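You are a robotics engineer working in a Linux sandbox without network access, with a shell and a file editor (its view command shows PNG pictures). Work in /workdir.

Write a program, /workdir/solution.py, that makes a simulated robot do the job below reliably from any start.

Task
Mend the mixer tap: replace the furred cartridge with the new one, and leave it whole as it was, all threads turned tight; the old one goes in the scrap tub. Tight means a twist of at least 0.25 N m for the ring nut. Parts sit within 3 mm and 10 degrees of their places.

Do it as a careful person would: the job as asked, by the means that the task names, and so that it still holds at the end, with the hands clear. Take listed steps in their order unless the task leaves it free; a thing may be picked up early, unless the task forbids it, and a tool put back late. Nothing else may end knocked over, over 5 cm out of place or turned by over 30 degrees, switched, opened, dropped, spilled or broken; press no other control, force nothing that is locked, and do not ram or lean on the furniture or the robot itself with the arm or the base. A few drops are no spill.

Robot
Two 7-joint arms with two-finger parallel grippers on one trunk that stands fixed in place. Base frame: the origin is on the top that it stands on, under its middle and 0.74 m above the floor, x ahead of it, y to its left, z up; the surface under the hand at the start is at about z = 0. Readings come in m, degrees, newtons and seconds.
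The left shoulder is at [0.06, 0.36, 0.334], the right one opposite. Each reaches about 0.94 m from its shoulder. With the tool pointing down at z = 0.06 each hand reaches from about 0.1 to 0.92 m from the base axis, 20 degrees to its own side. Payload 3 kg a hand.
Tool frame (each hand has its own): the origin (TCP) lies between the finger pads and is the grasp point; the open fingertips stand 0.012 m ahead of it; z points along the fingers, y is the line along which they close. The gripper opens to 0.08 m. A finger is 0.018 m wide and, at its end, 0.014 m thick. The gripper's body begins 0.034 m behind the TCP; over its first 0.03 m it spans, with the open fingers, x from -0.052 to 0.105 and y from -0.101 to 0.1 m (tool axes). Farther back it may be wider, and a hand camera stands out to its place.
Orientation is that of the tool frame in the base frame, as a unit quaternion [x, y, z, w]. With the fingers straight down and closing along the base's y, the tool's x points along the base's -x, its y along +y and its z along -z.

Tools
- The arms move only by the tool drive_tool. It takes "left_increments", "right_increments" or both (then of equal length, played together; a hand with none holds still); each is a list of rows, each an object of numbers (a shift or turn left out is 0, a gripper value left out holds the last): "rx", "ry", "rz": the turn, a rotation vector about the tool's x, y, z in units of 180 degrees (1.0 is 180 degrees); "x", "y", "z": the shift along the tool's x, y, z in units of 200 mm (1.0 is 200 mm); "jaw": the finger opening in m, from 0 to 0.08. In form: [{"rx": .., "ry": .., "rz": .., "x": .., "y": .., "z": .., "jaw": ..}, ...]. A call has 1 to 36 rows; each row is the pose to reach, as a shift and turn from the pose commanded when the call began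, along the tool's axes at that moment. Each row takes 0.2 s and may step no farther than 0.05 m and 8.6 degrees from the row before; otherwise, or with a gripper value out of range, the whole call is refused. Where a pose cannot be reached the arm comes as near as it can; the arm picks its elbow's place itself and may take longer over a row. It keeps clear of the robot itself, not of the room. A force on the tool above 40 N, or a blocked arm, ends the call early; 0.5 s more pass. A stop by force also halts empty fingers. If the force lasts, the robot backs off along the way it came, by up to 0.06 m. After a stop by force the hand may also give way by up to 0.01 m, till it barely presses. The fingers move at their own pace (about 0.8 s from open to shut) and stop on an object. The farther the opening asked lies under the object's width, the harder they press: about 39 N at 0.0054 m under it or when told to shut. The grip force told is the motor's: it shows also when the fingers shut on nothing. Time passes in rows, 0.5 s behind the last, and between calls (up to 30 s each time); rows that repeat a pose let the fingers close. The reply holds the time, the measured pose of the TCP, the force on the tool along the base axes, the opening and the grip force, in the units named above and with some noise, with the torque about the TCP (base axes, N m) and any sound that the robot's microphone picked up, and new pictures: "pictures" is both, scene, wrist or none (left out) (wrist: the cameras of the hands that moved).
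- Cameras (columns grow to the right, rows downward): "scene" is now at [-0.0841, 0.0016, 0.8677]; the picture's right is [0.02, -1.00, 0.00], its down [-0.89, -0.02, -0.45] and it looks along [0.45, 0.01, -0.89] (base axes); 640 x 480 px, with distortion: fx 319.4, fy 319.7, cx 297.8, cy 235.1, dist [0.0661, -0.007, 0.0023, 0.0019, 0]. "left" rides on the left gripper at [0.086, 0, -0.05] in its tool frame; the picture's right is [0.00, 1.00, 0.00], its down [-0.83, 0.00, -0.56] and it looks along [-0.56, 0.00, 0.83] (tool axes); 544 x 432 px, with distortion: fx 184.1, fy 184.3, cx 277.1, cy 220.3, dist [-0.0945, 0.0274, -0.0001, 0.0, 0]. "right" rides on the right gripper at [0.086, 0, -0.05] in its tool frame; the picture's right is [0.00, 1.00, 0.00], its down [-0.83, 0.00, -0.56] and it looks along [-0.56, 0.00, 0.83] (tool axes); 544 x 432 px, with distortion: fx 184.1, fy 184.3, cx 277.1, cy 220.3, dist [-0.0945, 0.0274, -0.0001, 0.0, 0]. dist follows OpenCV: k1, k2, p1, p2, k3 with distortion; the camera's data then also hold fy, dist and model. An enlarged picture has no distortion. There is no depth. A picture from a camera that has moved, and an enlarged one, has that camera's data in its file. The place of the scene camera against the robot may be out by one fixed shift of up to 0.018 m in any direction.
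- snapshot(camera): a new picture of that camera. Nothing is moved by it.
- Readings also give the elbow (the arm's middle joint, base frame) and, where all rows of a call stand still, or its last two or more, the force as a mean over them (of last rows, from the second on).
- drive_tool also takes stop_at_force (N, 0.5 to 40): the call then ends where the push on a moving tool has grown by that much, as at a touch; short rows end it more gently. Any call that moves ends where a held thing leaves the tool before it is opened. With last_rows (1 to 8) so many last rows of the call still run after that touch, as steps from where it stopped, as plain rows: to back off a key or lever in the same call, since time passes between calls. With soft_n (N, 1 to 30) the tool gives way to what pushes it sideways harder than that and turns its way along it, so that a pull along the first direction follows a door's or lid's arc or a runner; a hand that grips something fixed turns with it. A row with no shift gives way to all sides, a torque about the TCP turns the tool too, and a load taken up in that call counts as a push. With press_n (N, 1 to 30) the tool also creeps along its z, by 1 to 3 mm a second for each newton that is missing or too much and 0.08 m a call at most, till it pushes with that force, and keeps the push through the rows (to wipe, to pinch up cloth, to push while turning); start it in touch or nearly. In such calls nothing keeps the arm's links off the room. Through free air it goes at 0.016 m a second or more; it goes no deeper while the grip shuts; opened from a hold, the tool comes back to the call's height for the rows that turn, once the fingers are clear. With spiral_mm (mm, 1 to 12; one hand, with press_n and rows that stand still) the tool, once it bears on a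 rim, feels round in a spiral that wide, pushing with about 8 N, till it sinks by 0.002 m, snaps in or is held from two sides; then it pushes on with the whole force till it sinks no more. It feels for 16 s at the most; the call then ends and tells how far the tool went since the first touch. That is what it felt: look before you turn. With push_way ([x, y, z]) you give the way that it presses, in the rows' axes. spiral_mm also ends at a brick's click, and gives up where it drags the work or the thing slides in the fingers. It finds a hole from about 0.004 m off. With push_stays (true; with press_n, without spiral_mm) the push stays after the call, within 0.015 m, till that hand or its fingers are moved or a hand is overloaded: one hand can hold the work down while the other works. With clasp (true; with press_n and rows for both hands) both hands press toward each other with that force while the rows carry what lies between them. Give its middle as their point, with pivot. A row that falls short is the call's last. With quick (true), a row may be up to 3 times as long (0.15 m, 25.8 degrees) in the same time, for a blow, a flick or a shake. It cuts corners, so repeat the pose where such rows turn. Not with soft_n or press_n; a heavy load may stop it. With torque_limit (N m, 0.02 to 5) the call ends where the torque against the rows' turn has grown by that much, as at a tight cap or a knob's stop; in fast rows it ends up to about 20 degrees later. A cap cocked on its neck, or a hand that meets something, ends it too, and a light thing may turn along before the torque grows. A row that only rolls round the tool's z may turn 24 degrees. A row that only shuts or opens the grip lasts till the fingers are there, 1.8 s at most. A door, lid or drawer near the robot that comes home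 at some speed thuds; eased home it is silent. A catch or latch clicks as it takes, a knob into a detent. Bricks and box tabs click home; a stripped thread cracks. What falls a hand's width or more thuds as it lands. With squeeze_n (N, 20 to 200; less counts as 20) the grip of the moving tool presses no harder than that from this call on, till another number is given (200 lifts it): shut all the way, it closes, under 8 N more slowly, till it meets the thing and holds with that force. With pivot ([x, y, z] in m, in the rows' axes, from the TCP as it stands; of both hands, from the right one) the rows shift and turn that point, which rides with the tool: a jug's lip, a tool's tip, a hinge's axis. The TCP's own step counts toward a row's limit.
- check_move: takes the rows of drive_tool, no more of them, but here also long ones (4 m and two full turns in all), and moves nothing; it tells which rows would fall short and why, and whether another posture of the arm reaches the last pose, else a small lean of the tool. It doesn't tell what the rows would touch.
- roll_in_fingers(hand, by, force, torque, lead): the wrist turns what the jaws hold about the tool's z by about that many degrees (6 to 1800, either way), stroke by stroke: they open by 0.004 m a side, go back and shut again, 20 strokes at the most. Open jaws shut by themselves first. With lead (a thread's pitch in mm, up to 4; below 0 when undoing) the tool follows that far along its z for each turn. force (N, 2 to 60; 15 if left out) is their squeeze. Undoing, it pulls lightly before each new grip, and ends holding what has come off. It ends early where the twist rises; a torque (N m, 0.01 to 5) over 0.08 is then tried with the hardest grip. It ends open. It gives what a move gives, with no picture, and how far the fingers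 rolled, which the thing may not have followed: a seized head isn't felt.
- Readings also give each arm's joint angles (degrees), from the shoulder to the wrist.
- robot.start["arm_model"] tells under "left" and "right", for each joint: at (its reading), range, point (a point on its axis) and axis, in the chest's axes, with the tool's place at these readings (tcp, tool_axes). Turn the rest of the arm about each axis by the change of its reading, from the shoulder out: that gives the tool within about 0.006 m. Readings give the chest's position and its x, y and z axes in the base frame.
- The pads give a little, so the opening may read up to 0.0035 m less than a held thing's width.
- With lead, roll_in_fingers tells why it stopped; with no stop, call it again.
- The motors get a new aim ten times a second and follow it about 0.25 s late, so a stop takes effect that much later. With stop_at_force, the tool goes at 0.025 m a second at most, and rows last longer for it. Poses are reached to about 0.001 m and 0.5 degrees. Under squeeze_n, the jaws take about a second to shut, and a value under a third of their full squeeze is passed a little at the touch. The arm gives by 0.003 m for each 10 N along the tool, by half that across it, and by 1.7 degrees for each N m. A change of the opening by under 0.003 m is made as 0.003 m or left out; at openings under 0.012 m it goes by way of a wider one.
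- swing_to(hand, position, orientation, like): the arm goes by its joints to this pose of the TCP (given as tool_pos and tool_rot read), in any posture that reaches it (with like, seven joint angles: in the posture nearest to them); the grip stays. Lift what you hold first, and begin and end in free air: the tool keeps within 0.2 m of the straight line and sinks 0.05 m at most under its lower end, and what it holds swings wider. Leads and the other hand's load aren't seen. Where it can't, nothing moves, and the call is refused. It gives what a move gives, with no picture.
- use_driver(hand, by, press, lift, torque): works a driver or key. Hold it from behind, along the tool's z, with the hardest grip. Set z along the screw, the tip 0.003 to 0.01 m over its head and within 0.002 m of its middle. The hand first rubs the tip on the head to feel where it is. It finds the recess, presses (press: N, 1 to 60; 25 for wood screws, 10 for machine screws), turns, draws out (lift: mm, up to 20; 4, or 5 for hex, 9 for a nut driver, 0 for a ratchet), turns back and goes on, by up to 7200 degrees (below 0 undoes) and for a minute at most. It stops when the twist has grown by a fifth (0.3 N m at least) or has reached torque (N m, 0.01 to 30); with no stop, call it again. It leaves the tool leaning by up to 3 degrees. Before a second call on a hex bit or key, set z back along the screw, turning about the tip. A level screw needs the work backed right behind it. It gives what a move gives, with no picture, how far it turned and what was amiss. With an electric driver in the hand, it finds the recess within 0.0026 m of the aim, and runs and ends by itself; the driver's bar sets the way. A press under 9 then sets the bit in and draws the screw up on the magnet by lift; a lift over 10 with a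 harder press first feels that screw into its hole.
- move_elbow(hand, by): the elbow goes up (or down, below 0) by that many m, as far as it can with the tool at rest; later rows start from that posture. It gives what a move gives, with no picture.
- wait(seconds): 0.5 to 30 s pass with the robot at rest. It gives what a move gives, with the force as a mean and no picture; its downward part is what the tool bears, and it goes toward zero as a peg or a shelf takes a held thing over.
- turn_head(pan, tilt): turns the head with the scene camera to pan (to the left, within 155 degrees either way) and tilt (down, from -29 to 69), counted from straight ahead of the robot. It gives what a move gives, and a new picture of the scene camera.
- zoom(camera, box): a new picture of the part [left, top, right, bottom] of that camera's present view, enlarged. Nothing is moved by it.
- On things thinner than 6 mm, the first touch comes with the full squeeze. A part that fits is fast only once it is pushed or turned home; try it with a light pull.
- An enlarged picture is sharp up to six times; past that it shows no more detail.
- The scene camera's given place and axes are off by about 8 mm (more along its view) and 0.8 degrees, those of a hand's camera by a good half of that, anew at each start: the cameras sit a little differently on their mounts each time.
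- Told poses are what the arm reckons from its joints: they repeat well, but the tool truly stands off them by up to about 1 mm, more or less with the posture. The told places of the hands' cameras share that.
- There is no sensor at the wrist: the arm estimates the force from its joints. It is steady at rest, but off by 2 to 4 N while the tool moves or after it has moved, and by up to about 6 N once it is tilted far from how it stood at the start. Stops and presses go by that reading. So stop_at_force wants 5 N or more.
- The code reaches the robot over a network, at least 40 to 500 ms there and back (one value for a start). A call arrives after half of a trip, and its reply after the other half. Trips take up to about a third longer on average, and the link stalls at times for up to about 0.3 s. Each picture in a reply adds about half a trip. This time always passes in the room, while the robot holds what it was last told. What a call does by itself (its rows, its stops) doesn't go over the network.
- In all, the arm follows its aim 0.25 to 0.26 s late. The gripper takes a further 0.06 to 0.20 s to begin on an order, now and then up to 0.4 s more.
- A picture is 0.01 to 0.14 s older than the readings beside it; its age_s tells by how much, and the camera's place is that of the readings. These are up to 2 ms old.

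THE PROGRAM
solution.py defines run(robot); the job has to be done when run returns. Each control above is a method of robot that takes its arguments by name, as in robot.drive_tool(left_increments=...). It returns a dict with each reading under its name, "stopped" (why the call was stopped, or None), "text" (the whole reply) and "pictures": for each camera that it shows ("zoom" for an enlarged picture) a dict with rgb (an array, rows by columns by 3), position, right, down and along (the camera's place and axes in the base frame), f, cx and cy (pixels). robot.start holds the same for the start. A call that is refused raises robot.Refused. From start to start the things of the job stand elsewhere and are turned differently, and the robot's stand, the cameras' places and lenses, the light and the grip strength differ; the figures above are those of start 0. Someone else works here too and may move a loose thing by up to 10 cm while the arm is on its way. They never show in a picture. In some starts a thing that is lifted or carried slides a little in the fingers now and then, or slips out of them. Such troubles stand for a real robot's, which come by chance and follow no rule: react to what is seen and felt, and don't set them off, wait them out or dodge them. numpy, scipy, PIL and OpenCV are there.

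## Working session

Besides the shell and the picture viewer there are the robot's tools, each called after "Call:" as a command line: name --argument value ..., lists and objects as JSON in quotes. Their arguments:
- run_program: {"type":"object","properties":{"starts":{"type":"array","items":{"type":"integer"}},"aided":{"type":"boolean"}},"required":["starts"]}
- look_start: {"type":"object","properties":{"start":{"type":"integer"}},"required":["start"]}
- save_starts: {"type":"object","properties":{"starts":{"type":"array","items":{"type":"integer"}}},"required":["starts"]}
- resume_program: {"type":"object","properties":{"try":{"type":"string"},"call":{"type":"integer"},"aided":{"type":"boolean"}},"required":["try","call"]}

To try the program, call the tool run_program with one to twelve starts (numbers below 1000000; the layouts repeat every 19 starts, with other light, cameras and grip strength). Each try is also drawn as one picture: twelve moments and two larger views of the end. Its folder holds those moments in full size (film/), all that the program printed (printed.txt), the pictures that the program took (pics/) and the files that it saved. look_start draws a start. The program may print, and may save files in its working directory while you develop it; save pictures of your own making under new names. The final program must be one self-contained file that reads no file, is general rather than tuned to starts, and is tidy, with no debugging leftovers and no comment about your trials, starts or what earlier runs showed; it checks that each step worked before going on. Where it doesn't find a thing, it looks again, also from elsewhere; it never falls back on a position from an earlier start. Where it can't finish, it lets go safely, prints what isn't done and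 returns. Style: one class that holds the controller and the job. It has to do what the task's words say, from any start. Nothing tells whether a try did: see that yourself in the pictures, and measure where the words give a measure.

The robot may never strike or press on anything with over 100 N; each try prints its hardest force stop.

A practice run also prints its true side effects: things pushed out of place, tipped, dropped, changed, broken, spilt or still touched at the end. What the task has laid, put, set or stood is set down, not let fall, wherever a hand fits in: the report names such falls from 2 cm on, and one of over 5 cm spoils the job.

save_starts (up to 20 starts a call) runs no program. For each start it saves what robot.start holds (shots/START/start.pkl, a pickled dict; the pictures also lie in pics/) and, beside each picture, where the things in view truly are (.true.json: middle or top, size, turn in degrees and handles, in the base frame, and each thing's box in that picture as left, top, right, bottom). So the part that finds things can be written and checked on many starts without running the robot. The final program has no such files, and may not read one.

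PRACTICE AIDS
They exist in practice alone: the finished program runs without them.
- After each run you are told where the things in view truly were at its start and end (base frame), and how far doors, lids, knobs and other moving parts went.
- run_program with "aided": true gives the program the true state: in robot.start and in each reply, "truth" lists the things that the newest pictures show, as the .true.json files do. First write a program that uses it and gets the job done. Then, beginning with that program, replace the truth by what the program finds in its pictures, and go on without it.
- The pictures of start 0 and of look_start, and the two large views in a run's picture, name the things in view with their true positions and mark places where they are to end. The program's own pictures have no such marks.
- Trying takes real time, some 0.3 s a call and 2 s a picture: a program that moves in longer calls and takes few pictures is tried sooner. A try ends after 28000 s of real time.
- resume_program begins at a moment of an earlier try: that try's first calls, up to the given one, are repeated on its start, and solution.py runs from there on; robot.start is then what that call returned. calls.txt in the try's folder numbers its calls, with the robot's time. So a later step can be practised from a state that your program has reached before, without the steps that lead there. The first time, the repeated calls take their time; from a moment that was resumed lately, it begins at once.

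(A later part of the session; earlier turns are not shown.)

```bash
cd /workdir; sed -n 520,1060p src/tap.py
```

```text
    if name in ('nut', 'ring', 'adapter'):
        ends = [place, place @ frame((0, 0, PARTS[name]['height']), pitch=180)]
        return score, max(ends, key=lambda end: sum((mark_edges(picture, name, end) - 0.36).sum() for picture in pictures))
    if PARTS[name] is CARTRIDGE:
        freedoms = np.r_[LEVEL, [np.r_[0, 0, 0, place[:3, 2]]]]
        fits = [refine(pictures, name, place @ frame(yaw=spin), freedoms) for spin in range(0, 360, 15)]
        return max(fits, key=lambda fit: fit[0] + 0.3 * np.r_[mark_edges(pictures[0], name, fit[1]), 0, 0, 0].mean())
    return fit


def identify(pictures, name, point, reach):
    """The score and place of a part that rests on the top at about a point, in the attitude that explains most edges."""
    def evidence(fit):
        return (fit[0] - 0.27) * sum(len(contours(picture, name, fit[1])[0]) for picture in pictures)

    shifts = grid(*[span(reach, min(reach / 9, 0.003))] * 2, [0])
    return by_mark(pictures, name, max((search(pictures, name, places, shifts, LEVEL, 12) for places in rests(name, point)), key=evidence))


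def propped(pictures, name, point):
    """The score and place of a part at about a point of the top, where it rests or leans on something."""
    at_rest = identify(pictures, name, point, 0.018)
    fit = best_of([refine(pictures, name, at_rest[1], FREE)], at_rest)
    if at_rest[0] < SURE:
        shifts = grid(span(0.009, 0.003), span(0.009, 0.003), span(0.016, 0.004) + 0.012)
        for _ in range(2):
            places = [turned(name, fit[1], turn) for turn in grid(span(45, 9), span(45, 9), [0])]
            places += [fit[1] @ frame(yaw=spin) for spin in range(0, PARTS[name]['period'], 6)]
            fit = best_of([search(pictures, name, places, shifts, FREE, 8)], fit)
        at_rest = identify(pictures, name, np.r_[centre_of(name, fit[1])[:2], point[2]], 0.009)
    alike = fit[1][:3, 2] @ at_rest[1][:3, 2] > 0.99 and np.linalg.norm((fit[1] - at_rest[1])[:3, 3]) < 0.005
    if at_rest[0] > fit[0] - (0.15 if alike else 0.04):
        return max(fit[0], at_rest[0]), at_rest[1]
    return by_mark(pictures, name, fit)


def tumbled(pictures, name, point):
    """The score and place of a part whose centre is near a point, whichever way its axis stands."""
    upright = frame(point - [0, 0, PARTS[name]['height'] / 2])
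    turns = [apply(frame(yaw=heading), (tilt, 0, 0)) for tilt in range(0, 181, 12)
             for heading in np.arange(0, 360, 12 / max(np.sin(np.radians(tilt)), 0.03))]
    shifts = grid(*[span(0.028, 0.004)] * 3)
    return by_mark(pictures, name, search(pictures, name, [turned(name, upright, turn) for turn in turns], shifts, FREE, 16))


# ---------------------------------------------------------------- the job

class TapMender:
    """Strips the tap, swaps the cartridge and builds the tap up again. A step that fails raises RuntimeError."""

    def __init__(self, robot):
        self.robot = robot
        self.now = dict(robot.start)
        self.aim = self.at = None       # the commanded tool frame and pose
        self.mount = MOUNT              # the hand camera in the tool frame
        self.lens = self.table = None   # a plain picture of the hand camera, and the table's colour in it
        self.bare = np.zeros(CELLS.shape[:2], bool)
        self.where = {}                 # places of the things that stand somewhere
        self.lost = {}                  # last known points of the parts that are not where they were
        self.on_tap = ['old cartridge'] + COVERS
        self.held = self.grasp = self.grasp_seen = None
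        self.held_width = 0.0
        self.taken_at = SHOULDER        # where the held part was taken
        self.tried = []                 # grasp poses that have failed
        self.way_back = []              # poses that lead back from where the arm was last stopped
        self.snapped = False
        self.resync()

    # ---- readings and motion

    def ask(self, control, **arguments):
        try:
            reply = getattr(self.robot, control)(**arguments)
        except self.robot.Refused as refusal:
            raise RuntimeError(f'{control} was refused: {refusal}') from refusal
        self.now.update({key: value for key, value in reply.items() if key.startswith(('right_', 'left_'))})
        self.snapped |= 'snap' in reply['text'].partition('heard:')[2]
        return reply

    def tool(self, hand='right'):
        return nudge(self.now[hand + '_tool_pos'], Rotation.from_quat(self.now[hand + '_tool_rot']).as_rotvec())

    def resync(self):
        self.aim = self.tool()
        self.at = pose_of(self.aim, bearing(self.aim[:3, 3]) + 14 - self.now['right_joint angles'][6])

    def drive(self, *goals, step=0.03, turn=8.0, rest=0, jaw=None, **how):
        """Moves through the goals; tells whether a stop that was asked for ended the move."""
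        poses = between(self.at, goals, step, turn)
        poses += poses[-1:] * rest
        while poses:
            count = 1
            while count < min(36, len(poses)) and abs(poses[count][3] - self.at[3]) < 165:
                count += 1
            start, batch, poses = self.at, poses[:count], poses[count:]
            reply = self.ask('drive_tool', right_increments=increments(self.aim, batch, jaw), **how)
            short = 'out of reach' in reply['text']
            if "on the row's line" in reply['text']:
                self.at = np.r_[batch[-1][:2], self.tool()[2, 3], batch[-1][3:]]
                self.aim = tool_frame(self.at)
            elif reply['stopped'] or short:
                self.resync()
            else:
                self.at, self.aim = batch[-1], tool_frame(batch[-1])
            self.feel_hold(reply)
            if short or (reply['stopped'] and not how):
                passed = np.linalg.norm((np.array(batch) - self.at) * [1, 1, 1, 0.004, 0.004], axis=1).argmin()
                self.way_back = [start, *batch][passed::-1][:4]
                raise RuntimeError('the arm was stopped on its way: ' + (reply['stopped'] or 'out of reach'))
            if reply['stopped']:
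                return True
        return False

    def feel_hold(self, reply):
        name = self.held
        if name and ('left the tool' in reply['text'] or self.now['right_gripper_width'] < 0.6 * self.held_width):
            self.held, self.lost[name] = None, self.tool()[:3, 3]
            self.ask('wait', seconds=2)
            self.resync()
            raise RuntimeError(f'the {name} slipped out of the fingers')

    def jaws(self, opening, rest=0):
        self.ask('drive_tool', right_increments=[{'jaw': float(opening)}] * (1 + rest))
        return self.now['right_gripper_width']

    def settle(self):
        """Takes out what the tool still stands off its commanded place."""
        goal = self.at
        for _ in range(3):
            error = self.tool()[:3, 3] - goal[:3]
            if np.linalg.norm(error[:2]) < 0.0004 and abs(error[2]) < 0.001:
                break
            self.aim[:3, 3] += 0.7 * error
            self.drive(goal, rest=1)

    def raise_elbow(self):
        """Brings the elbow back over the line from shoulder to hand, from which turning the hand swings it."""
        if abs(within(frame([*SHOULDER, 0], bearing(self.at)), self.now['right_elbow'])[1]) > 0.07:
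            goal = self.at
            reply = self.ask('move_elbow', hand='right', by=0.2)
            self.resync()
            self.feel_hold(reply)
            self.drive(goal)

    def follow(self, way, jaw=None):
        self.drive(*way[:-1], jaw=jaw)
        self.raise_elbow()
        self.drive(way[-1], rest=1)

    def descend(self, pose, near, force, step):
        """Goes straight down toward a pose till the tool bears; tells whether it got as near as asked."""
        for _ in range(6):
            before = self.tool()[2, 3]
            self.drive(raised(pose, -0.003), step=step, stop_at_force=force)
            if self.tool()[2, 3] - pose[2] < near:
                return True
            if before - self.tool()[2, 3] < 0.0007:
                break
        return False

    def reaches(self, goals):
        poses = between(self.at, goals, 1.0, 60)
        poses = poses[::-(len(poses) // 36 + 1)][::-1]
        return 'every row is in reach' in self.ask('check_move', right_increments=increments(self.aim, poses))['text']

    def park_left(self):
        start = self.tool('left')
        here = np.r_[start[:3, 3], yaw_of(start), 0]
        goal = np.array([0.36, 0.86, max(here[2], 0.48), 60, 0])
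        poses = between(here, [np.r_[here[:2], goal[2], here[3:]], goal], 0.04, 8)
        self.ask('drive_tool', left_increments=increments(start, poses))

    # ---- keeping clear

    def boxes(self, skip=()):
        boxes = []
        for name, place in self.where.items():
            if name not in skip:
                boxes += [(place, box) for box in FIXTURES[name]] if name in FIXTURES else [box_round(name, place)]
        return boxes

    def spacing(self, points, skip=()):
        """How far the points lie beside and over each thing's boxes (below 0: within)."""
        beside, over = [np.ones(points.shape[:-1])], [np.ones(points.shape[:-1])]
        for place, (x0, x1, y0, y1, _, top) in self.boxes(skip):
            x, y, z = np.moveaxis(within(place, points), -1, 0)
            x, y = np.maximum(x0 - x, x - x1), np.maximum(y0 - y, y - y1)
            beside.append(np.hypot(x.clip(0), y.clip(0)) + np.maximum(x, y).clip(None, 0))
            over.append(z - top)
        return np.array(beside), np.array(over)

    def hand_points(self, pose, jaw, laden=False):
        fingers = [(x, side * (jaw / 2 + out), z) for x in (-0.009, 0, 0.009) for side in (-1, 1)
                   for out, z in ((0, 0.012), (0.007, 0.012), (0.014, 0.012), (0.02, -0.005), (0.027, -0.02))]
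        fingers += [(x, y, 0.012) for x in (-0.009, 0.009) for y in np.linspace(-jaw / 2, jaw / 2, 13)]
        load = apply(self.grasp, outline(self.held)) if laden and self.held else np.zeros((0, 3))
        hand = tool_frame(pose)
        return np.r_[apply(hand, np.r_[fingers, BODY, load]), apply(frame(apply(hand, (0, 0, -0.15)), bearing(pose)), FOREARM)]

    def gap(self, pose, jaw, skip=()):
        """The least distance of the hand from the things."""
        beside, over = self.spacing(self.hand_points(pose, jaw), skip)
        return (np.hypot(beside.clip(0), over.clip(0)) + np.maximum(beside, over).clip(None, 0)).min()

    def route(self, goal, then=()):
        """A way to the goal that passes over all things, or None. A load is carried as low as they allow."""
        for via in ([], [np.r_[0.38, -0.08, self.at[2:4], 0], np.r_[0.38, -0.08, goal[2:4], 0]]):
            way = np.array([self.at, *between(self.at, [*via, goal], 0.03, 8)])
            jaw = self.now['right_gripper_width'] if self.held else 0.08
            points = np.array([self.hand_points(pose, jaw, laden=True) for pose in way])
            beside, over = self.spacing(points, ['wall'])
            ahead = points[..., 0].max(1)
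            if ahead.max() > max(ahead[0], self.where['wall'][0, 3] - 0.02):
                continue
            lift = np.where(beside < 0.02, 0.012 - over, -1).max((0, 2))
            lift = np.maximum(lift, (0.045 if self.held else 0.09) - points[..., 2].min(1))
            heights = ndimage.maximum_filter1d(way[:, 2] + (lift if self.held else lift.clip(0)), 3)
            way[:, 2] = np.minimum(np.maximum.accumulate(heights), np.maximum.accumulate(heights[::-1])[::-1])
            if way[:, 2].max() < 0.55 and self.reaches([*way, goal, *then]):
                return [*way, goal]
        return None

    def travel(self, goal, jaw=None):
        way = self.route(goal)
        if way is None:
            raise RuntimeError(f'there is no free way to {np.round(goal[:3], 3)}')
        self.follow(way, jaw)

    def support(self, points):
        """The height of the level top under the points: the tap's block, the tub's floor or the table."""
        on_block = (abs(within(self.where['tap'], points)[..., :2]) < (0.05, 0.065)).all(-1)
        in_tub = (abs(within(self.where['tub'], points)[..., :2]) < 0.058).all(-1)
        return np.where(on_block, 0.035, np.where(in_tub, 0.004, 0.0))

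    def table_top(self):
        """Each cell's distance from the edge of the table, as far as that has been seen."""
        patches, count = ndimage.label(ndimage.binary_opening(self.bare, iterations=2))
        top = np.zeros(self.bare.shape, np.uint8)
        if count:
            largest = patches == np.bincount(patches.ravel())[1:].argmax() + 1
            cv2.fillConvexPoly(top, cv2.convexHull(cv2.findNonZero(largest.astype(np.uint8))), 1)
        return ndimage.distance_transform_edt(top) * CELL

    def on_table(self, point):
        return ndimage.map_coordinates(self.table_top(), (point - CELLS[0, 0])[:2, None] / CELL, order=0)[0] > 0.03

    def place_wall(self):
        """Takes the wall to stand right behind the leaflet, or behind the farthest table top that has been seen."""
        seen = CELLS[self.table_top() > 0][:, 0]
        self.where['wall'] = frame((seen.max(initial=self.where['leaflet'][0, 3] + 0.1), 0, 0))

    # ---- seeing

    def picture(self, shot):
        return dict(as_picture(shot, self.tool() @ self.mount), table=self.table, tool=self.tool(), tap=self.where['tap'])

    def wide(self):
        self.lens = self.ask('snapshot', camera='right')['pictures']['right']
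        if self.table is None:
            self.table = table_colour(self.picture(self.lens))
        return self.picture(self.lens)

    def close(self, point, half):
        """An enlarged picture of what lies within half of a point."""
        whole = self.picture(self.lens)
        size = np.array(whole['rgb'].shape[1::-1])
        reach = np.minimum(max(half * scale_at(whole, frame(point)), 36) * size / size[1], size / 2)
        middle = np.clip(project(whole, point), reach, size - reach)
        box = [int(edge) for edge in (*(middle - reach), *(middle + reach))]
        return self.picture(self.ask('zoom', camera='right', box=box)['pictures']['zoom'])

    def close_up(self, name, place, margin=0.015):
        centre = centre_of(name, place)
        return self.close(centre, min(np.linalg.norm(apply(place, outline(name)) - centre, axis=1).max(), 0.05) + margin)

    def look_from(self, poses):
        """Brings the empty hand to the first of the poses that is free; tells whether there was one."""
        for pose in poses:
            way = at_ease(pose) and self.gap(pose, 0.08) > 0.025 and self.route(pose)
            if way:
                self.follow(way, 0.08)
                return True
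        return False

    def look_down(self, point, height, leans=(0, 15, 30)):
        """Brings the camera over a point; tells whether it could."""
        yaws = sorted(bearing(point) + np.arange(-60, 181, 30), key=lambda yaw: abs(yaw - self.at[3]))
        offsets = ((rise, yaw, lean, apply(tool_frame([0, 0, 0, yaw, lean]), self.mount[:3, 3]))
                   for rise, lean, yaw in grid((0, 0.05, 0.1), leans, yaws))
        return self.look_from(np.r_[np.r_[point[:2], height + rise] - offset, yaw, lean] for rise, yaw, lean, offset in offsets)

    def look_aslant(self, point):
        """Moves the camera from over a point to where it sees that from one side; tells whether it could."""
        shifts = apply(frame(yaw=self.at[3]), [(-0.09, 0, 0), (0, 0.09, 0), (0, -0.09, 0), (-0.05, 0.05, 0), (-0.05, -0.05, 0)])
        return self.look_from(pose for pose in self.at + np.pad(shifts, ((0, 0), (0, 2)))
                              if self.in_view(as_picture(self.lens, tool_frame(pose) @ self.mount), point[None])[0])

    def in_view(self, picture, points):
        """Which points the picture shows, with no known thing, nor the hand, in front of them."""
        eye, (width, height) = picture['camera'][:3, 3], picture['rgb'].shape[1::-1]
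        pixels = project(picture, points)
        shown = ((pixels > 8) & (pixels < (width - 8, 0.59 * height))).all(-1) & (np.linalg.norm(points - eye, axis=-1) < 0.6)
        load = [box_round(self.held, self.tool() @ self.grasp)] if self.held else []
        for place, box in self.boxes(['wall']) + load:
            start, end = within(place, points[shown]), within(place, eye)
            sides = np.reshape(box, (3, 2)).T + [(-0.008, -0.008, -0.008), (0.008, 0.008, 0.002)]
            cross = (sides[:, None] - start) / (end - start + 1e-12)
            shown[shown] = cross.min(0).max(1).clip(0) > cross.max(0).min(1).clip(None, 1)
        return shown

    def watch(self):
        """Looks round from where the hand is: notes the bare table, and the loose things that have been moved."""
        picture = self.wide()
        score, tub = spot(picture, 'tub', self.where['tub'][:3, 3], (0.12, 0.12))
        if score > 0.8:
            self.where['tub'] = tub
        for name in [name for name in PARTS if name in self.where and name not in self.on_tap]:
            points = apply(self.where[name], model(name)[2][0][1])
            if sample(tones(picture)['bare'], project(picture, points)).mean() > 0.75:
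                self.lose(name)
        shown = self.in_view(picture, CELLS)
        self.bare[shown] = sample(tones(picture)['bare'], project(picture, CELLS[shown])) > 0.5
        self.place_wall()
        return picture

    def lose(self, name):
        self.lost[name] = centre_of(name, self.where.pop(name))
        if name in self.on_tap:
            self.on_tap.remove(name)

    def suspects(self, picture, name):
        """The points of a picture at which something unknown lies, the likeliest for the part first."""
        tops = self.support(CELLS)
        points = CELLS + (tops[..., None] + 0.008) * [0, 0, 1]
        seen = {tone: sample(fit, project(picture, points)) for tone, fit in tones(picture).items()}
        odd = 1 - np.select([tops > 0.02, tops > 0], [seen['wood'], seen['grey']], seen['bare'])
        clear_of_robot = np.all([np.linalg.norm(CELLS[..., :2] - foot, axis=-1) > radius
                                 for foot, radius in (((0, 0), 0.09), (SHOULDER, 0.13), (LEFT_SHOULDER, 0.13))], 0)
        odd *= self.in_view(picture, points) & clear_of_robot & (self.table_top() > 0.01)
        size = PARTS[name]['width'] / 3 / CELL
        odd = ndimage.gaussian_filter(odd * (0.15 + seen[SHAPES[name][0][0]]), size)
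        peaks = (odd == ndimage.maximum_filter(odd, 9)) & (odd > 0.06)
        points = points[peaks] - [0, 0, 0.008]
        likely = odd[peaks] / (1 + (np.linalg.norm(points[:, :2] - self.lost[name][:2], axis=1) / 0.25) ** 2)
        return points[np.argsort(-likely)[:4]]

    def possible(self, name, place):
        """Whether a part can be at a place: it is not sunk in the table or the tap's body, nor a drawing on the leaflet."""
        centre = centre_of(name, place)
        x, y, z = within(self.where['tap'], np.r_[apply(place, outline(name)), [centre]]).T
        back, across, _ = within(self.where['leaflet'], centre)
        return z.min() > -0.005 and (np.hypot(x, y)[z < 0.09] > 0.019).all() and (back < -0.094 or abs(across) > 0.21)

    def accept(self, name, fit, least):
        """Notes a lost part's place if the fit is good enough; tells whether it is."""
        if fit[0] > least and self.possible(name, fit[1]):
            self.where[name] = fit[1]
            del self.lost[name]
        return name in self.where

    def inspect(self, name, point, expected=None):
        """Looks closely at a point and notes the part's place if it lies there; returns the pictures that show it."""
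        if not self.look_down(point, point[2] + PARTS[name]['height'] + 0.13):
            return []
        middle, half = point + [0, 0, 0.012], 0.1 if name == 'handle' else PARTS[name]['height'] / 2 + 0.04
        pictures = [self.close(middle, half)]
        fit = (0, None) if expected is None else by_mark(pictures, name, refine(pictures, name, expected, LEVEL))
        if self.accept(name, fit, SURE):
            return pictures
        if identify(pictures, name, point, 0.018)[0] > FAINT:
            if self.look_aslant(middle):
                pictures.append(self.close(middle, half))
            if self.accept(name, propped(pictures, name, point), GOOD):
                return pictures
        return pictures if self.accept(name, fit, FAIR) else []

    def find(self, name):
        """Finds a loose part: where it was, from one outlook after the other, or caught on the tap."""
        if name in self.where:
            place = self.where[name]
            self.lose(name)
            pictures = self.inspect(name, self.under(name, place), place)
            if pictures:
                return pictures
        last = within(self.where['tap'], self.lost[name])
        if last[2] > 0.1 and np.hypot(*last[:2]) < 0.05 and self.find_on_tap(name):
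            return []
        for regions in self.hiding_places(name):
            for place in self.sift(name, regions, FAINT):
                pictures = self.inspect(name, self.under(name, place))
                if pictures:
                    return pictures
        for point in apply(self.where['tap'], [(0, 0, 0.16), (0, -0.05, 0.055), (0, 0.05, 0.055)]):
            if self.look_down(point, 0.3):
                pictures = [self.close(point, 0.07)]
                if self.look_aslant(point + [0, 0, 0.03]):
                    pictures.append(self.close(point, 0.07))
                if self.accept(name, tumbled(pictures, name, point), 0.6):
                    return pictures
        raise RuntimeError(f'the {name} is nowhere to be seen')

    def find_lost(self):
        """Finds all parts that have been dropped or moved, so that the hand can keep clear of them."""
        while self.lost and not self.held:
            self.find(next(iter(self.lost)))

    def hiding_places(self, name):
        """Goes from one outlook to the next, and last to the tub; yields the regions in view where the part may be."""
        last = self.lost[name][:2]
        outlooks = sorted(OUTLOOKS, key=lambda outlook: np.linalg.norm(outlook - last))
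        for outlook, height in [(last, 0.33)] + [(outlook, 0.4) for outlook in outlooks]:
            if self.look_down(outlook, height, (20, 30, 0)):
                yield [(point, 0.06 if name == 'handle' else 0.03) for point in self.suspects(self.watch(), name)]
        floor = self.where['tub'][:3, 3] + [0, 0, 0.004]
        if self.look_down(floor, 0.22):
            yield [(floor, 0.048)]

    def sift(self, name, regions, least):
        """Enlarges each region (point, reach); returns the places at which the part may lie, best first."""
        fits = []
        for point, reach in regions:
            picture = self.close(point + [0, 0, 0.01], reach + PARTS[name]['height'] / 2 + 0.02)
            score, place = identify([picture], name, point, reach)
            if score > least and self.possible(name, place):
                fits.append((score, place))
                if score > SURE:
                    break
        return [place for _, place in sorted(fits, key=lambda fit: -fit[0])]

    def under(self, name, place):
        """The point on which a part at a place rests: on a level top, or up on the tap."""
        centre, lowest = centre_of(name, place), apply(place, outline(name))[:, 2].min()
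        return np.r_[centre[:2], lowest if lowest > 0.08 else self.support(centre)]

    def find_on_tap(self, name):
        """Looks at the tap from two sides and notes the part's place if it rests there, seated or not."""
        seat, pictures = self.seat(name), []
        height = max(PARTS[name]['seat'] + PARTS[name]['height'], 0.174) + 0.05
        for yaw in sorted((0, 90), key=lambda yaw: abs(yaw - self.at[3])):
            self.travel(np.r_[seat[:2, 3], height, yaw_of(seat) + yaw, 0], 0.08)
            pictures.append(self.close_up(name, seat, 0.025))
        fit = refine(pictures, name, seat, FREE[[0, 1, 2, 5]])
        places = [seat @ frame(yaw=yaw) for yaw in range(0, PARTS[name]['period'] or 1, 10)]
        shifts = grid(span(0.009, 0.003), span(0.009, 0.003), np.arange(0, 0.05, 0.003))
        if self.accept(name, best_of([search(pictures, name, places, shifts, FREE, 8)], fit), GOOD):
            self.on_tap.append(name)
        return name in self.on_tap

    def look(self, name, earlier=()):
        """Measures a part anew from where the hand is; tells whether it lies about where it was."""
        place = self.where[name]
        pictures = [self.close_up(name, place)]
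        shifts = grid(span(0.009, 0.003), span(0.009, 0.003), [0])
        score, seen = best_of([search(pictures, name, [place], shifts, LEVEL, 3)], refine(pictures, name, place, LEVEL))
        if earlier and score > FAINT:
            joint = refine([*pictures, *earlier], name, seen, FREE[[0, 1, 2, 5]])
            score, seen = joint if joint[0] > min(score, GOOD) else (score, seen)
        if score > FAIR:
            self.where[name] = seen
        else:
            self.lose(name)
        return score > FAIR

    def see_grasp(self, reach):
        """The score and place in the tool frame of the held part, sought within reach of where it was last seen."""
        name, tool = self.held, self.tool()
        place = tool @ self.grasp_seen
        pictures = [self.close_up(name, place)]
        x, y, z = tool[:3, :3].T
        freedoms = [(*x, 0, 0, 0), (*y, 0, 0, 0), (*z, 0, 0, 0), (0, 0, 0, *y)]
        spins = [0]
        if PARTS[name]['period'] == 360:
            freedoms, spins = freedoms + [(0, 0, 0, *place[:3, 2])], span(1600 * reach, 10)
        places = [turned(name, place, pitch * y) @ frame(yaw=spin) for pitch in span(2000 * reach, 8) for spin in spins]
        shifts = grid(span(reach, 0.003), span(reach, 0.003)) @ [x, z]
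        freedoms = np.array(freedoms)
        score, place = best_of([search(pictures, name, places, shifts, freedoms)], refine(pictures, name, place, freedoms))
        return score, np.linalg.inv(tool) @ place

    def check_grasp(self):
        """Follows the held part if it has slid in the fingers; returns by how far, or None if it does not show."""
        score, seen = self.see_grasp(0.012)
        if score < FAIR:
            return None
        camera = dict(camera=self.mount, focal=0.1, middle=0, dist=None)
        before, after = (project(camera, apply(grasp, outline(self.held))) for grasp in (self.grasp_seen, seen))
        slid = np.linalg.norm(after - before, axis=1).mean()
        if slid < 0.0005:
            return 0
        centre = centre_of(self.held, seen)
        sight, across = centre - self.mount[:3, 3], centre[0] - centre_of(self.held, self.grasp_seen)[0]
        if abs(across) < 0.004:  # one picture tells depth poorly, and things slide along the fingers
            seen = frame(-sight * across / sight[0]) @ seen
        self.grasp, self.grasp_seen = seen @ np.linalg.inv(self.grasp_seen) @ self.grasp, seen
        return slid

    # ---- taking and setting down

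    def seat(self, name):
        return self.where['tap'] @ frame((0, 0, PARTS[name]['seat']))

    def opening(self, name):
        return min(0.08, PARTS[name]['width'] + 0.024)

    def hover(self, name, place, pose):
        """The pose over a grasp at which the fingers are clear of the part."""
        top = apply(place, outline(name))[:, 2].max()
        return raised(pose, max(top - pose[2], 0) + 0.04)

    def grasp_pose(self, name, place, turn, lean, shift):
        """The pose for taking a part, turned and shifted from across its axis, the fingertips just clear of what it rests on."""
        tilt = tilt_of(place)
        yaw = np.degrees(np.arctan2(place[1, 2], place[0, 2])) if 8 < tilt < 172 else yaw_of(place)
        by_ends = abs(np.sin(np.radians(tilt)) * np.sin(np.radians(turn))) > 0.72
        level = PARTS[name]['height'] / 2 if by_ends else PARTS[name]['grip' if tilt < 40 else 'waist']
        hand = tool_frame([*apply(frame(apply(place, (0, 0, level)), yaw + turn), (shift, 0, 0)), yaw + turn, lean])
        lowest = apply(place, outline(name))[:, 2].min()
        return raised(pose_of(hand), max(0, lowest + 0.001 - apply(hand, FINGERTIPS)[:, 2].min()))

    def grasps(self, name, ignored=()):
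        """The ways to take a part, as (cost, opening, turn, lean, shift), the best first."""
        place, options = self.where[name], []
        tilt = tilt_of(place)
        turns = range(-180, 180, 90 if name == 'adapter' and not 8 < tilt < 172 else 15)
        if name == 'handle' and tilt > 172:
            turns = [90, -90]
        skip = [*ignored, *(self.on_tap + ['tap'] if name in self.on_tap else [name])]
        leans = (0, 15, 30, 45) if tilt <= 8 else (-30, -15, 0, 15, 30, 45)
        for turn, lean, shift in grid(turns, leans, [0] if name in self.on_tap else span(0.006, 0.006)):
            pose = self.grasp_pose(name, place, turn, lean, shift)
            if not at_ease(pose):
                continue
            grasp = np.linalg.inv(tool_frame(pose)) @ place
            x, y, z = apply(grasp, model(name)[1][:, 0]).T
            breadth = 2 * abs(y[(abs(x) < 0.011) & (z < 0.0125)]).max(initial=0)
            askew = abs(wrap(np.degrees(np.arccos(np.clip(grasp[1, 2], -1, 1))), 90))
            failed = sum(0.1 * (abs(pose[4] - other[4]) < 1) + (np.linalg.norm((pose - other) * [1, 1, 1, 0.001, 0.001]) < 0.012)
                         for other in self.tried)
            squared, width = squeezed(name, grasp)
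            cost = abs(turn) / 3 * (tilt <= 8) + 2 * abs(lean) + 2e4 * abs(shift) + askew ** 2 / 2 + 500 * failed
            cost += 5000 * max(0, breadth - width - 0.004) + landing(name, squared)[3]
```

```bash
cd /workdir; sed -n 1060,1600p src/tap.py
```

```text
            cost += 5000 * max(0, breadth - width - 0.004) + landing(name, squared)[3]
            for opening, extra in ((min(breadth + 0.024, 0.08), 0), (breadth + 0.008, 40)) if breadth < 0.072 else ():
                gap = self.gap(pose, opening, skip)
                if gap > 0:
                    options.append((cost + extra + 2000 * max(0, 0.025 - gap) + 1e5 * max(0, 0.006 - gap), opening, turn, lean, shift))
        return sorted(options)

    def in_the_way(self, name, options):
        """The loose part, if any, that can be moved and bars a much better grasp of a part than the options."""
        def least(choices):
            return choices[0][0] if choices else np.inf

        loose = [other for other in PARTS if other != name and other in self.where and other not in self.on_tap]
        for other in loose if least(options) > 400 else ():
            towers = PARTS[other] is CARTRIDGE and np.linalg.norm((self.where[other] - self.where[name])[:3, 3]) < 0.11
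            bars = towers and not options or least(self.grasps(name, [other])) + 350 < least(options)
            if bars and least(self.grasps(other)) < 400:
                return other
        return None

    def drags(self, name):
        """The ways to draw a part toward free room with a fingertip on it, as (cost, pose, shift, opening), the best first."""
        points = apply(self.where[name], outline(name))
        touch = np.r_[centre_of(name, self.where[name])[:2], points[:, 2].max()]
        options = []
        for heading, length in grid(range(0, 360, 30), (0.03, 0.06)):
            shift = apply(frame(yaw=heading), (length, 0, 0))
            beside, over = self.spacing(points + np.linspace(0, 1, 7)[:, None, None] * shift, [name])
            room = np.maximum(beside, over + 0.002).min((0, 2))
            if room.min() < min(room[0], 0.004) - 0.001 or room[-1] < room[0] + 0.01 or not self.on_table(touch + shift):
                continue
            for yaw, lean, side, ahead in grid(range(0, 360, 30), (0, 15, 30, 45), (-1, 0, 1), (-0.002, 0.004)):
                tip = apply(tool_frame([0, 0, 0, yaw, lean]), (-0.009 * (lean > 0), 0.047 * side, 0.012))
                pose, opening = pose_of(tool_frame([*touch - tip + ahead * shift / length, yaw, lean])), 0.08 * abs(side)
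                gap = at_ease(pose) and min(self.gap(pose + np.r_[part * shift, 0, 0], opening, [name]) for part in (0, 0.5, 1))
                if gap > 0.002:
                    options.append((lean / 3000 + opening / 8 + 3 * ahead - room[-1] - 3 * min(gap, 0.02), pose, shift, opening))
        return sorted(options, key=lambda option: option[0])

    def drag(self, name):
        """Draws a part out of a corner with a fingertip; tells whether there was a way to."""
        for _, pose, shift, opening in self.drags(name)[:60:3]:
            way = self.route(raised(pose, 0.04), [pose, pose + np.r_[shift, 0, 0]])
            if way:
                self.follow(way, opening)
                self.settle()
                self.drive(raised(pose, -0.006), step=0.002, stop_at_force=7)
                self.lose(name)
                self.lost[name] += shift
                self.drive(raised(self.at, -0.002), rest=1)
                self.drive(self.at + np.r_[shift, 0, 0], step=0.004, stop_at_force=15)
                self.resync()
                self.drive(raised(self.at, 0.04), step=0.01)
                return True
        return False

    def plan_grasp(self, name, options, serves):
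        """The best of the options that is in reach, with the way to it, or None; if any, one that serves for what comes next."""
        place = self.where[name]
        for choosy in (True, False):
            for cost, opening, *manner in options:
                pose = self.grasp_pose(name, place, *manner)
                grasp = np.linalg.inv(tool_frame(pose)) @ place
                if not choosy or cost < options[0][0] + 300 and serves(name, grasp) is not None:
                    way = self.route(self.hover(name, place, pose), [pose])
                    if way:
                        self.tried.append(pose)
                        return opening, manner, way
        return None

    def get_at(self, name, serves):
        """Finds a part and plans its grasp; where it lies too tight, moves it or what is in the way. Returns pictures and plan."""
        for _ in range(3):
            pictures = [] if name in self.on_tap else self.find(name)
            options = self.grasps(name)
            other = self.in_the_way(name, options)
            if other:
                self.pick(other)
                self.park()
                self.find_lost()
                continue
            plan = self.plan_grasp(name, [option for option in options if option[0] < 900], serves)
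            if plan is None and name not in self.on_tap and self.drag(name):
                continue
            plan = plan or self.plan_grasp(name, options, serves)
            if plan:
                return pictures, plan
            break
        raise RuntimeError(f'the fingers cannot get at the {name}')

    def pick(self, name, serves=lambda name, grasp: True):
        """Takes a part and lifts it clear, off the tap as well."""
        pictures, (opening, manner, way) = self.get_at(name, serves)
        self.follow(way, opening)
        if not self.look(name, pictures):
            raise RuntimeError(f'the {name} is no longer where it was')
        place = self.where[name]
        if name in self.on_tap and np.linalg.norm(within(self.seat(name), place[:3, 3])) < 0.002:
            place = self.seat(name)
        pose = self.grasp_pose(name, place, *manner)
        self.drive(np.r_[pose[:2], self.at[2], pose[3:]])
        self.settle()
        if self.drive(pose, step=0.005, stop_at_force=10) and not self.descend(raised(pose, 0.003), -0.002, 10, 0.002):
            raise RuntimeError(f'the fingers met something over the {name}')
        self.settle()
        self.held_width = self.jaws(0, 1)
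        grasp, width = squeezed(name, np.linalg.inv(self.tool()) @ place)
        if abs(self.held_width - width) > 0.003:
            raise RuntimeError(f'the fingers did not close on the {name}')
        if name == 'nut' and name in self.on_tap:
            self.unscrew()
        self.held, self.grasp, self.grasp_seen, self.taken_at, self.tried = name, grasp, grasp, pose[:2], []
        del self.where[name]
        if name in self.on_tap:
            self.on_tap.remove(name)
        score, seen = self.see_grasp(0)
        if score > GOOD:
            self.grasp_seen = seen
        self.drive(raised(self.at, 0.012), step=0.003)
        self.rise()

    def rise(self):
        """Lifts the hand straight up till it and its load are over all that is near."""
        points = self.hand_points(self.at, self.now['right_gripper_width'], laden=True)
        beside, over = self.spacing(points)
        lift = max(np.where(beside < 0.005, 0.015 - over, 0).max(), 0.03 - points[:, 2].min())
        if lift > 0.001:
            self.drive(raised(self.at, min(lift, 0.12)), step=0.01)

    def release(self):
        """Opens the fingers as far as there is room and lifts them clear."""
        name, self.held = self.held, None
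        place = self.tool() @ self.grasp
        roomy = self.gap(self.at, self.opening(name), self.on_tap + ['tap'] * (name in self.on_tap)) > 0.003
        self.jaws(self.opening(name) if roomy else PARTS[name]['width'] + 0.008, 1)
        self.where[name] = place
        self.drive(self.hover(name, place, self.at), step=0.012, rest=1)

    def free_spots(self):
        """Poses for setting the held part down on bare table, near the tap and well clear of all else, best first."""
        name, tap = self.held, self.where['tap']
        lean, height, lacking, _ = landing(name, self.grasp)
        standing = not lacking and abs(lean) < 35
        clear = ndimage.distance_transform_edt(self.bare) * CELL + 0.008
        reach = np.linalg.norm(CELLS[..., :2] - SHOULDER, axis=-1)
        usable = (self.table_top() > 0.07) & (clear > 0.03) & (reach > (0.31 if standing else 0.36)) & (reach < 0.72) & (self.support(CELLS) == 0)
        usable &= (np.linalg.norm(CELLS[..., :2], axis=-1) > 0.2) & (np.linalg.norm(CELLS[..., :2] - LEFT_SHOULDER, axis=-1) > 0.29)
        points = CELLS[::3, ::3][usable[::3, ::3]]
        trips = tap[:3, 3] + np.linspace(0.2, 1, 9)[:, None, None] * (points - tap[:3, 3])
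        crossing = self.spacing(trips, ['tap', *self.on_tap])[0].min((0, 1)) < 0.045
        options, wanted = [], 0.05 if standing and PARTS[name] is not CARTRIDGE else 0.14
        for turn in (0, 30, -30, 60, -60, 90, 120, 150, 180):
            yaw = turn + (yaw_of(tap) - yaw_of(tool_frame([0, 0, 0, 0, lean]) @ self.grasp) if standing else 0)
            edge = points[:, None] + apply(tool_frame([0, 0, 0, yaw, lean]) @ self.grasp, outline(name))
            cells = np.moveaxis((edge - CELLS[0, 0])[..., :2] / CELL, -1, 0)
            room = np.minimum(self.spacing(edge)[0].min(0), ndimage.map_coordinates(clear, cells, order=1)).min(1)
            costs = np.linalg.norm(points - tap[:3, 3], axis=1) + 10 * (wanted - room).clip(0) + 0.1 * crossing + abs(turn) / 1500
            options += [(cost, *point[:2], yaw) for cost, point in zip(costs[room > 0.015], points[room > 0.015])]
        offered = [self.taken_at] * 2
        for _, x, y, yaw in sorted(options):
            if (np.linalg.norm(np.array(offered) - (x, y), axis=1) < 0.04).sum() < 2:
                pose = pose_of(tool_frame([x, y, height, yaw, lean]))
                upright = np.r_[x, y, PARTS[name]['grip'], pose[3], 0]
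                margins = [(self.opening(name), [], 0.007), (0.08, ['tub'] + COVERS, 0.025), (0.08, ['tub', 'tap', *PARTS], 0.06)]
                if all(at_ease(hand) and self.gap(hand, jaw, skip) > least for hand in (pose, upright) for jaw, skip, least in margins):
                    offered.append((x, y))
                    yield pose

    def tub_poses(self, name, grasp):
        """Poses for laying a part in the tub, with their best first."""
        lean, height, _, _ = landing(name, grasp)
        tub = self.where['tub']
        for x, y in sorted(grid(span(0.02, 0.02), span(0.02, 0.02)), key=np.linalg.norm):
            for turn in (0, 30, -30, 60, -60, 90, 120, 150):
                hand = tool_frame([0, 0, height + 0.004, bearing(tub[:3, 3]) + turn, lean])
                hand[:2, 3] = (apply(tub, (x, y, 0)) - centre_of(name, hand @ grasp))[:2]
                pose = pose_of(hand)
                inside = abs(within(tub, apply(hand @ grasp, outline(name)))[:, :2]).max() < 0.048
                if inside and at_ease(pose) and self.gap(pose, self.opening(name), [name]) > 0.008:
                    yield pose

    def tub_pose(self, name, grasp):
        return next(self.tub_poses(name, grasp), None)

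    def set_down(self, poses):
        """Carries the held part to the best of the poses in reach, lowers it till it bears and lets go; tells whether it could."""
        name = self.held
        for tolerance in (0.001, 0.001, 0.002, 0.004):
            self.look_round()
            pose, way = next(((pose, way) for pose, _ in zip(poses(), range(40))
                              if (way := self.route(raised(pose, 0.045), [pose, raised(pose, 0.11)]))), (None, None))
            if way is None:
                break
            self.follow(way)
            tub = self.where['tub'][:3, 3]
            slid = self.check_grasp()
            if name == 'old cartridge':
                self.watch()
            if (slid or 0) > tolerance or np.linalg.norm(self.where['tub'][:3, 3] - tub) > 0.012:
                continue
            self.drive(raised(pose, 0.006), step=0.005, stop_at_force=12)
            if self.descend(pose, 0.025 if slid is None else 0.004 + slid, 7, 0.001):
                self.release()
                return True
            self.rise()
        return False

    def look_round(self):
        """Watches, and takes up the new cartridge's place again if it was moved, as it is tall enough to be hit."""
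        picture = self.watch()
        if 'new cartridge' in self.lost:
            points = self.suspects(picture, 'new cartridge')[:2]
            for place in self.sift('new cartridge', [(point, 0.03) for point in points], FAIR)[:1]:
                self.where['new cartridge'] = place
                del self.lost['new cartridge']

    def park(self):
        """Sets the held part on the table and looks where it has come to rest."""
        name = self.held
        if not self.set_down(self.free_spots):
            raise RuntimeError(f'there is no place to set the {name} down')
        place = self.where[name]
        if tilt_of(place) < 3:
            self.where[name] = frame(self.under(name, place), yaw_of(place))
            self.look(name)
        else:
            self.lose(name)
            self.inspect(name, self.under(name, place))

    # ---- the ring nut

    def nut_pose(self, height, turn):
        """The pose for turning the nut, with the hand's yaw counted from its bearing."""
        axis = self.where['tap'][:3, 3]
        return np.r_[axis[:2], height, bearing(axis) + turn, 0]

    def regrip(self, pose):
        self.jaws(0.062)
        self.drive(pose)
        self.raise_elbow()
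        if abs(self.jaws(0, 1) - PARTS['nut']['width']) > 0.003:
            raise RuntimeError('the fingers did not close on the nut')

    def unscrew(self):
        """Turns the nut back, stroke by stroke, till a light pull lifts it."""
        height = self.at[2]
        for _ in range(16):
            self.regrip(self.nut_pose(height, -20))
            height = min(height + 0.0015 * 135 / 360, PARTS['nut']['seat'] + 0.021)
            self.drive(self.nut_pose(height, 115))
            if not self.drive(self.nut_pose(height + 0.006, 115), step=0.002, stop_at_force=8):
                return
            self.drive(self.nut_pose(height, 115))
        raise RuntimeError('the nut does not come off')

    def screw(self):
        """Turns the nut on till it has borne well over the twist that counts as tight in two strokes running."""
        lowest = PARTS['nut']['seat'] + PARTS['nut']['grip'] - 0.0005
        height, was_tight = lowest + 0.0045, False
        for _ in range(22):
            self.regrip(self.nut_pose(height, 115))
            height = max(height - 0.0015 * 135 / 360, lowest)
            tight = self.drive(self.nut_pose(height - 0.001, -20), turn=6, torque_limit=0.3) and self.tighten() > 0.33
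            if tight and was_tight:
                return
            was_tight = tight
        raise RuntimeError('the nut does not turn tight')

    def tighten(self):
        """Turns on in small steps; returns the twist that the nut bore, which goes as the fingers open."""
        twists = []
        while len(twists) < 16 and max(twists, default=0) < 0.65:
            self.drive(self.at - [0, 0, 0, 2, 0], rest=2)
            twists.append(self.now['right_moment'][2])
        self.jaws(0.062, 2)
        return np.mean(sorted(twists)[-2:]) - self.now['right_moment'][2]

    # ---- fitting

    def seat_pose(self, name, grasp):
        """The pose that puts a part, so held, on its seat; None if the grasp does not serve for that."""
        x, _, z = grasp[:3, 3]
        if tilt_of(grasp) < 175 or abs(x) > 0.005 or not -0.004 < z - PARTS[name]['grip'] < 0.005:
            return None
        for yaw in sorted(range(-180, 180, PARTS[name]['period'] or 30), key=abs) if PARTS[name]['period'] < 360 else [0]:
            pose = pose_of(self.seat(name) @ frame(yaw=yaw) @ np.linalg.inv(grasp))
            if at_ease(pose) and self.gap(pose, self.opening(name), ['tap', name, *self.on_tap]) > 0.02:
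                return pose
        return None

    def press(self, height):
        """Pushes straight down, firmly enough to send a push fit home at that height of the tool, and eases off."""
        if not self.drive(raised(self.at, height - self.at[2] - 0.021), step=0.001, stop_at_force=30):
            self.drive(raised(self.at, self.tool()[2, 3] - self.at[2]), step=0.005)

    def push_home(self, name):
        """Presses on a part's top with the fingertips, which stand astride its hole."""
        place, top = self.where[name], PARTS[name]['height'] + 0.012
        pose = np.r_[place[:2, 3], place[2, 3] + top, self.at[3], 0]
        self.drive(raised(pose, 0.03), rest=1, jaw={'dome': 0.034, 'ring': 0.014}.get(name, 0.002))
        self.settle()
        self.drive(raised(pose, 0.002), step=0.005, stop_at_force=12)
        self.press(PARTS[name]['seat'] + top)
        self.drive(raised(pose, 0.03), step=0.01)

    def insert(self):
        """Brings the held part over the tap, lowers it onto its seat and presses it home; tells whether it could."""
        name = self.held
        top = max([0.135] + [PARTS[below]['seat'] + PARTS[below]['height'] for below in self.on_tap])
        over = top - PARTS[name]['seat']
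        self.look_round()
        for _ in range(3):
            pose = self.seat_pose(name, self.grasp)
            way = pose is not None and self.route(raised(pose, over + 0.012), [pose])
            if not way:
                return False
            self.follow(way)
            slid = self.check_grasp()
            if not slid:
                break
        if slid != 0:
            return False
        self.drive(raised(pose, over + 0.004), step=0.005)
        self.settle()
        self.snapped = False
        if not self.lower_onto(pose):
            self.drive(self.at, rest=8, press_n=12, spiral_mm=3)
            self.drive(raised(self.at, 0.006), rest=1)
            self.resync()
            if not self.lower_onto(np.r_[self.at[:2], pose[2:]]):
                raise RuntimeError(f'the {name} does not go onto its seat')
        self.on_tap.append(name)
        return True

    def lower_onto(self, pose):
        """Lowers the held part toward its seat and presses it on; tells whether it went far enough to be let go."""
        name = self.held
        if not self.descend(pose, PARTS[name]['proud'], 10, 0.002):
            return False
        if name != 'nut' and (name != 'ring' or self.tool()[2, 3] > pose[2] + 0.001):
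            self.press(pose[2])
        return name == 'nut' or self.tool()[2, 3] < pose[2] + 0.006

    def seated(self, name):
        """Whether the part just put on the tap sits as it should. One that is proud or has not snapped gets a push."""
        for pushed in (False, True):
            self.lose(name)
            if not self.find_on_tap(name):
                return False
            error, period = np.linalg.inv(self.seat(name)) @ self.where[name], PARTS[name]['period']
            turn = wrap(yaw_of(error), period) if period else 0
            if np.hypot(*error[:2, 3]) > 0.0025 or max(abs(turn), tilt_of(error)) > 9:
                return False
            home = abs(error[2, 3]) < 0.0013
            if pushed or name == 'nut' or home and (self.snapped or name not in ('dome', 'handle')):
                return home
            self.push_home(name)

    # ---- the steps; each tells whether it is done

    def survey(self):
        """Finds the leaflet, the tub and the tap with the scene camera, the arms out of its view."""
        self.park_left()
        self.drive(np.r_[self.at[:2], max(self.at[2], 0.4), self.at[3:]], [0.5, -0.45, 0.42, 0, 0], jaw=0.08)
        regions = {'leaflet': ((0.6, 0, 0), 0.75), 'tub': ((0.33, 0, 0), 0.7), 'tap': ((0.35, 0, 0), 0.55)}
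        for pan in (None, 15, -15, 0):
            reply = self.ask('snapshot', camera='scene') if pan is None else self.ask('turn_head', pan=pan, tilt=60)
            picture = as_picture(reply['pictures']['scene'])
            picture['table'] = table_colour(picture)
            for name, (centre, least) in regions.items():
                score, place = spot(picture, name, centre, (0.25, 0.42))
                if score > least:
                    self.where[name] = place
            if all(name in self.where for name in regions):
                self.where.update({name: self.seat(name) for name in self.on_tap})
                self.place_wall()
                return True
        raise RuntimeError('not in view: ' + ', '.join(name for name in regions if name not in self.where))

    def calibrate(self):
        """Measures the handle from several sides, which gives both the tap's place and the hand camera's mount."""
        marks = np.array([(-0.04, 0, 0.031), (-0.02, 0, 0.031), (0.02, 0, 0.031), (0, 0.02, 0.031), (0, -0.02, 0.031)])
        views = []

        def unpack(values):
            return MOUNT @ nudge(values[:3], values[3:6]), frame([*values[6:8], PARTS['handle']['seat']], values[8])

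        def misfit(values):
            mount, handle = unpack(values)
            errors = [(project(dict(picture, camera=picture['tool'] @ mount), apply(handle, marks)) - pixels).ravel()
                      / scale_at(picture, handle) for picture, pixels in views]
            return np.concatenate(errors + [values[:3] / 30, values[3:6] / 50]) * 1000

        if not any(self.look_down(outlook, 0.4, (20, 30, 0)) for outlook in OUTLOOKS[1::-1]):
            raise RuntimeError('the hand cannot get over the table')
        self.wide()
        for ahead, height, yaw in ((0, 0.28, 0), (0, 0.22, 0), (0.06, 0.23, 0), (0, 0.22, 90), (0.06, 0.23, 90), (0, 0.22, 180), (0, 0.27, 180)):
            handle = self.seat('handle')
            goal = pose_of(tool_frame([*apply(handle @ frame(yaw=yaw), (ahead, 0, 0))[:2], height, yaw_of(handle) + yaw, 0]))
            way = self.gap(goal, 0.08, self.on_tap) > 0.02 and self.route(goal)
            if not way:
                continue
            self.follow(way)
            reach = 0.021 if views else 0.045
            picture = self.close(apply(handle, (-0.01, 0, 0.031)), reach + 0.025)
            places = [handle @ frame(yaw=turn) for turn in span(0 if views else 15, 5)]
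            score, seen = search([picture], 'handle', places, grid(span(reach, 0.003), span(reach, 0.003), span(0.012, 0.012)), FREE[[0, 1, 2, 5]])
            if score < GOOD:
                continue
            views.append((picture, project(picture, apply(seen, marks))))
            fit = least_squares(misfit, np.r_[np.zeros(6), seen[:2, 3], yaw_of(seen)], loss='soft_l1', f_scale=0.3, x_scale='jac')
            self.mount, handle = unpack(fit.x)
            shift = frame(np.r_[handle[:2, 3] - self.where['tap'][:2, 3], 0])
            self.where.update(leaflet=shift @ self.where['leaflet'], tub=shift @ self.where['tub'])
            self.where['tap'] = frame([*handle[:2, 3], 0], yaw_of(handle))
            self.where.update({name: self.seat(name) for name in self.on_tap})
        return len(views) >= 5 and fit.fun.std() < 0.7

    def take_stock(self):
        """Maps the bare table and finds the new cartridge."""
        self.lost['new cartridge'] = self.where['tap'][:3, 3]
        for outlook in OUTLOOKS[3::-1]:
            if self.look_down(outlook, 0.4, (20, 30, 0)):
                self.look_round()
        self.find_lost()
        return True

    def take_off(self, name):
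        if not self.held and not self.stands(name):
            self.pick(name)
        if self.held:
            self.park()
        return self.stands(name)

    def stands(self, name):
        return name in self.where and tilt_of(self.where[name]) < 4 and abs(self.where[name][2, 3]) < 0.002

    def scrap(self, name):
        if self.held not in (None, name):
            self.park()
            return False
        if not self.held and not self.in_tub(name):
            self.pick(name, self.tub_pose)
        if self.held and self.set_down(lambda: self.tub_poses(name, self.grasp)):
            self.watch()
            if name in self.where:
                self.look(name)
        elif self.held:
            self.park()
        return self.in_tub(name)

    def in_tub(self, name):
        return name in self.where and (within(self.where['tub'], apply(self.where[name], outline(name)))[:, :2] ** 2).max() < 0.062 ** 2

    def put_on(self, name):
        if not self.held:
            self.pick(name, self.seat_pose)
            if self.insert():
                if name == 'nut':
                    self.held, self.where[name] = None, self.seat(name) @ frame((0, 0, 0.0045))
                    self.screw()
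                    self.rise()
                else:
                    self.release()
                return self.seated(name)
        self.park()
        return False

    def withdraw(self):
        self.drive(raised(self.at, 0.06), jaw=0.08)
        return True

    # ---- the whole

    def recover(self):
        """Gets the hand into free air after a step has failed."""
        self.resync()
        if not self.held:
            self.jaws(min(0.08, self.now['right_gripper_width'] + 0.014), 1)
        way, self.way_back = self.way_back, []
        self.drive(*way)
        self.rise()

    def persist(self, step, *arguments):
        """Repeats a step till it is done, from whatever state the last attempt has left."""
        failures, trouble = 0, RuntimeError('it did not come right')
        for _ in range(24):
            try:
                if failures:
                    self.recover()
                self.find_lost()
                if step(*arguments):
                    return
            except RuntimeError as error:
                print(f'Trying again: {error}.')
                failures, trouble = failures + 1, error
                if failures == 12:
                    break
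        raise trouble

    def let_go(self):
        """Sets down what the hand holds, on a free spot or else right where it is, and lifts the hand clear."""
        try:
            self.recover()
            if self.held:
                self.set_down(self.free_spots)
        except RuntimeError:
            self.resync()
        try:
            if self.held:
                self.descend(np.r_[self.at[:2], 0.012, self.at[3:]], 0.002, 7, 0.003)
                self.release()
            self.withdraw()
        except RuntimeError as error:
            print(f'The hand may not be clear: {error}.')

    def mend(self):
        steps = [('survey the table', self.survey), ('measure the tap', self.calibrate), ('find the new cartridge', self.take_stock)]
        steps += [(f'take off the {name}', self.take_off, name) for name in reversed(COVERS)]
        steps += [('scrap the old cartridge', self.scrap, 'old cartridge')]
        steps += [(f'fit the {name}', self.put_on, name) for name in ['new cartridge'] + COVERS]
        steps += [('leave the old cartridge in the tub', self.scrap, 'old cartridge'), ('draw the hand clear', self.withdraw)]
        for index, (label, *step) in enumerate(steps):
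            try:
                self.persist(*step)
            except RuntimeError as error:
                self.let_go()
                print(f'Could not {label}: {error}. Not done: {", ".join(later[0] for later in steps[index:])}.')
                return
        print('The tap is whole again with the new cartridge in it, and the old one is in the tub.')


def run(robot):
    TapMender(robot).mend()
```

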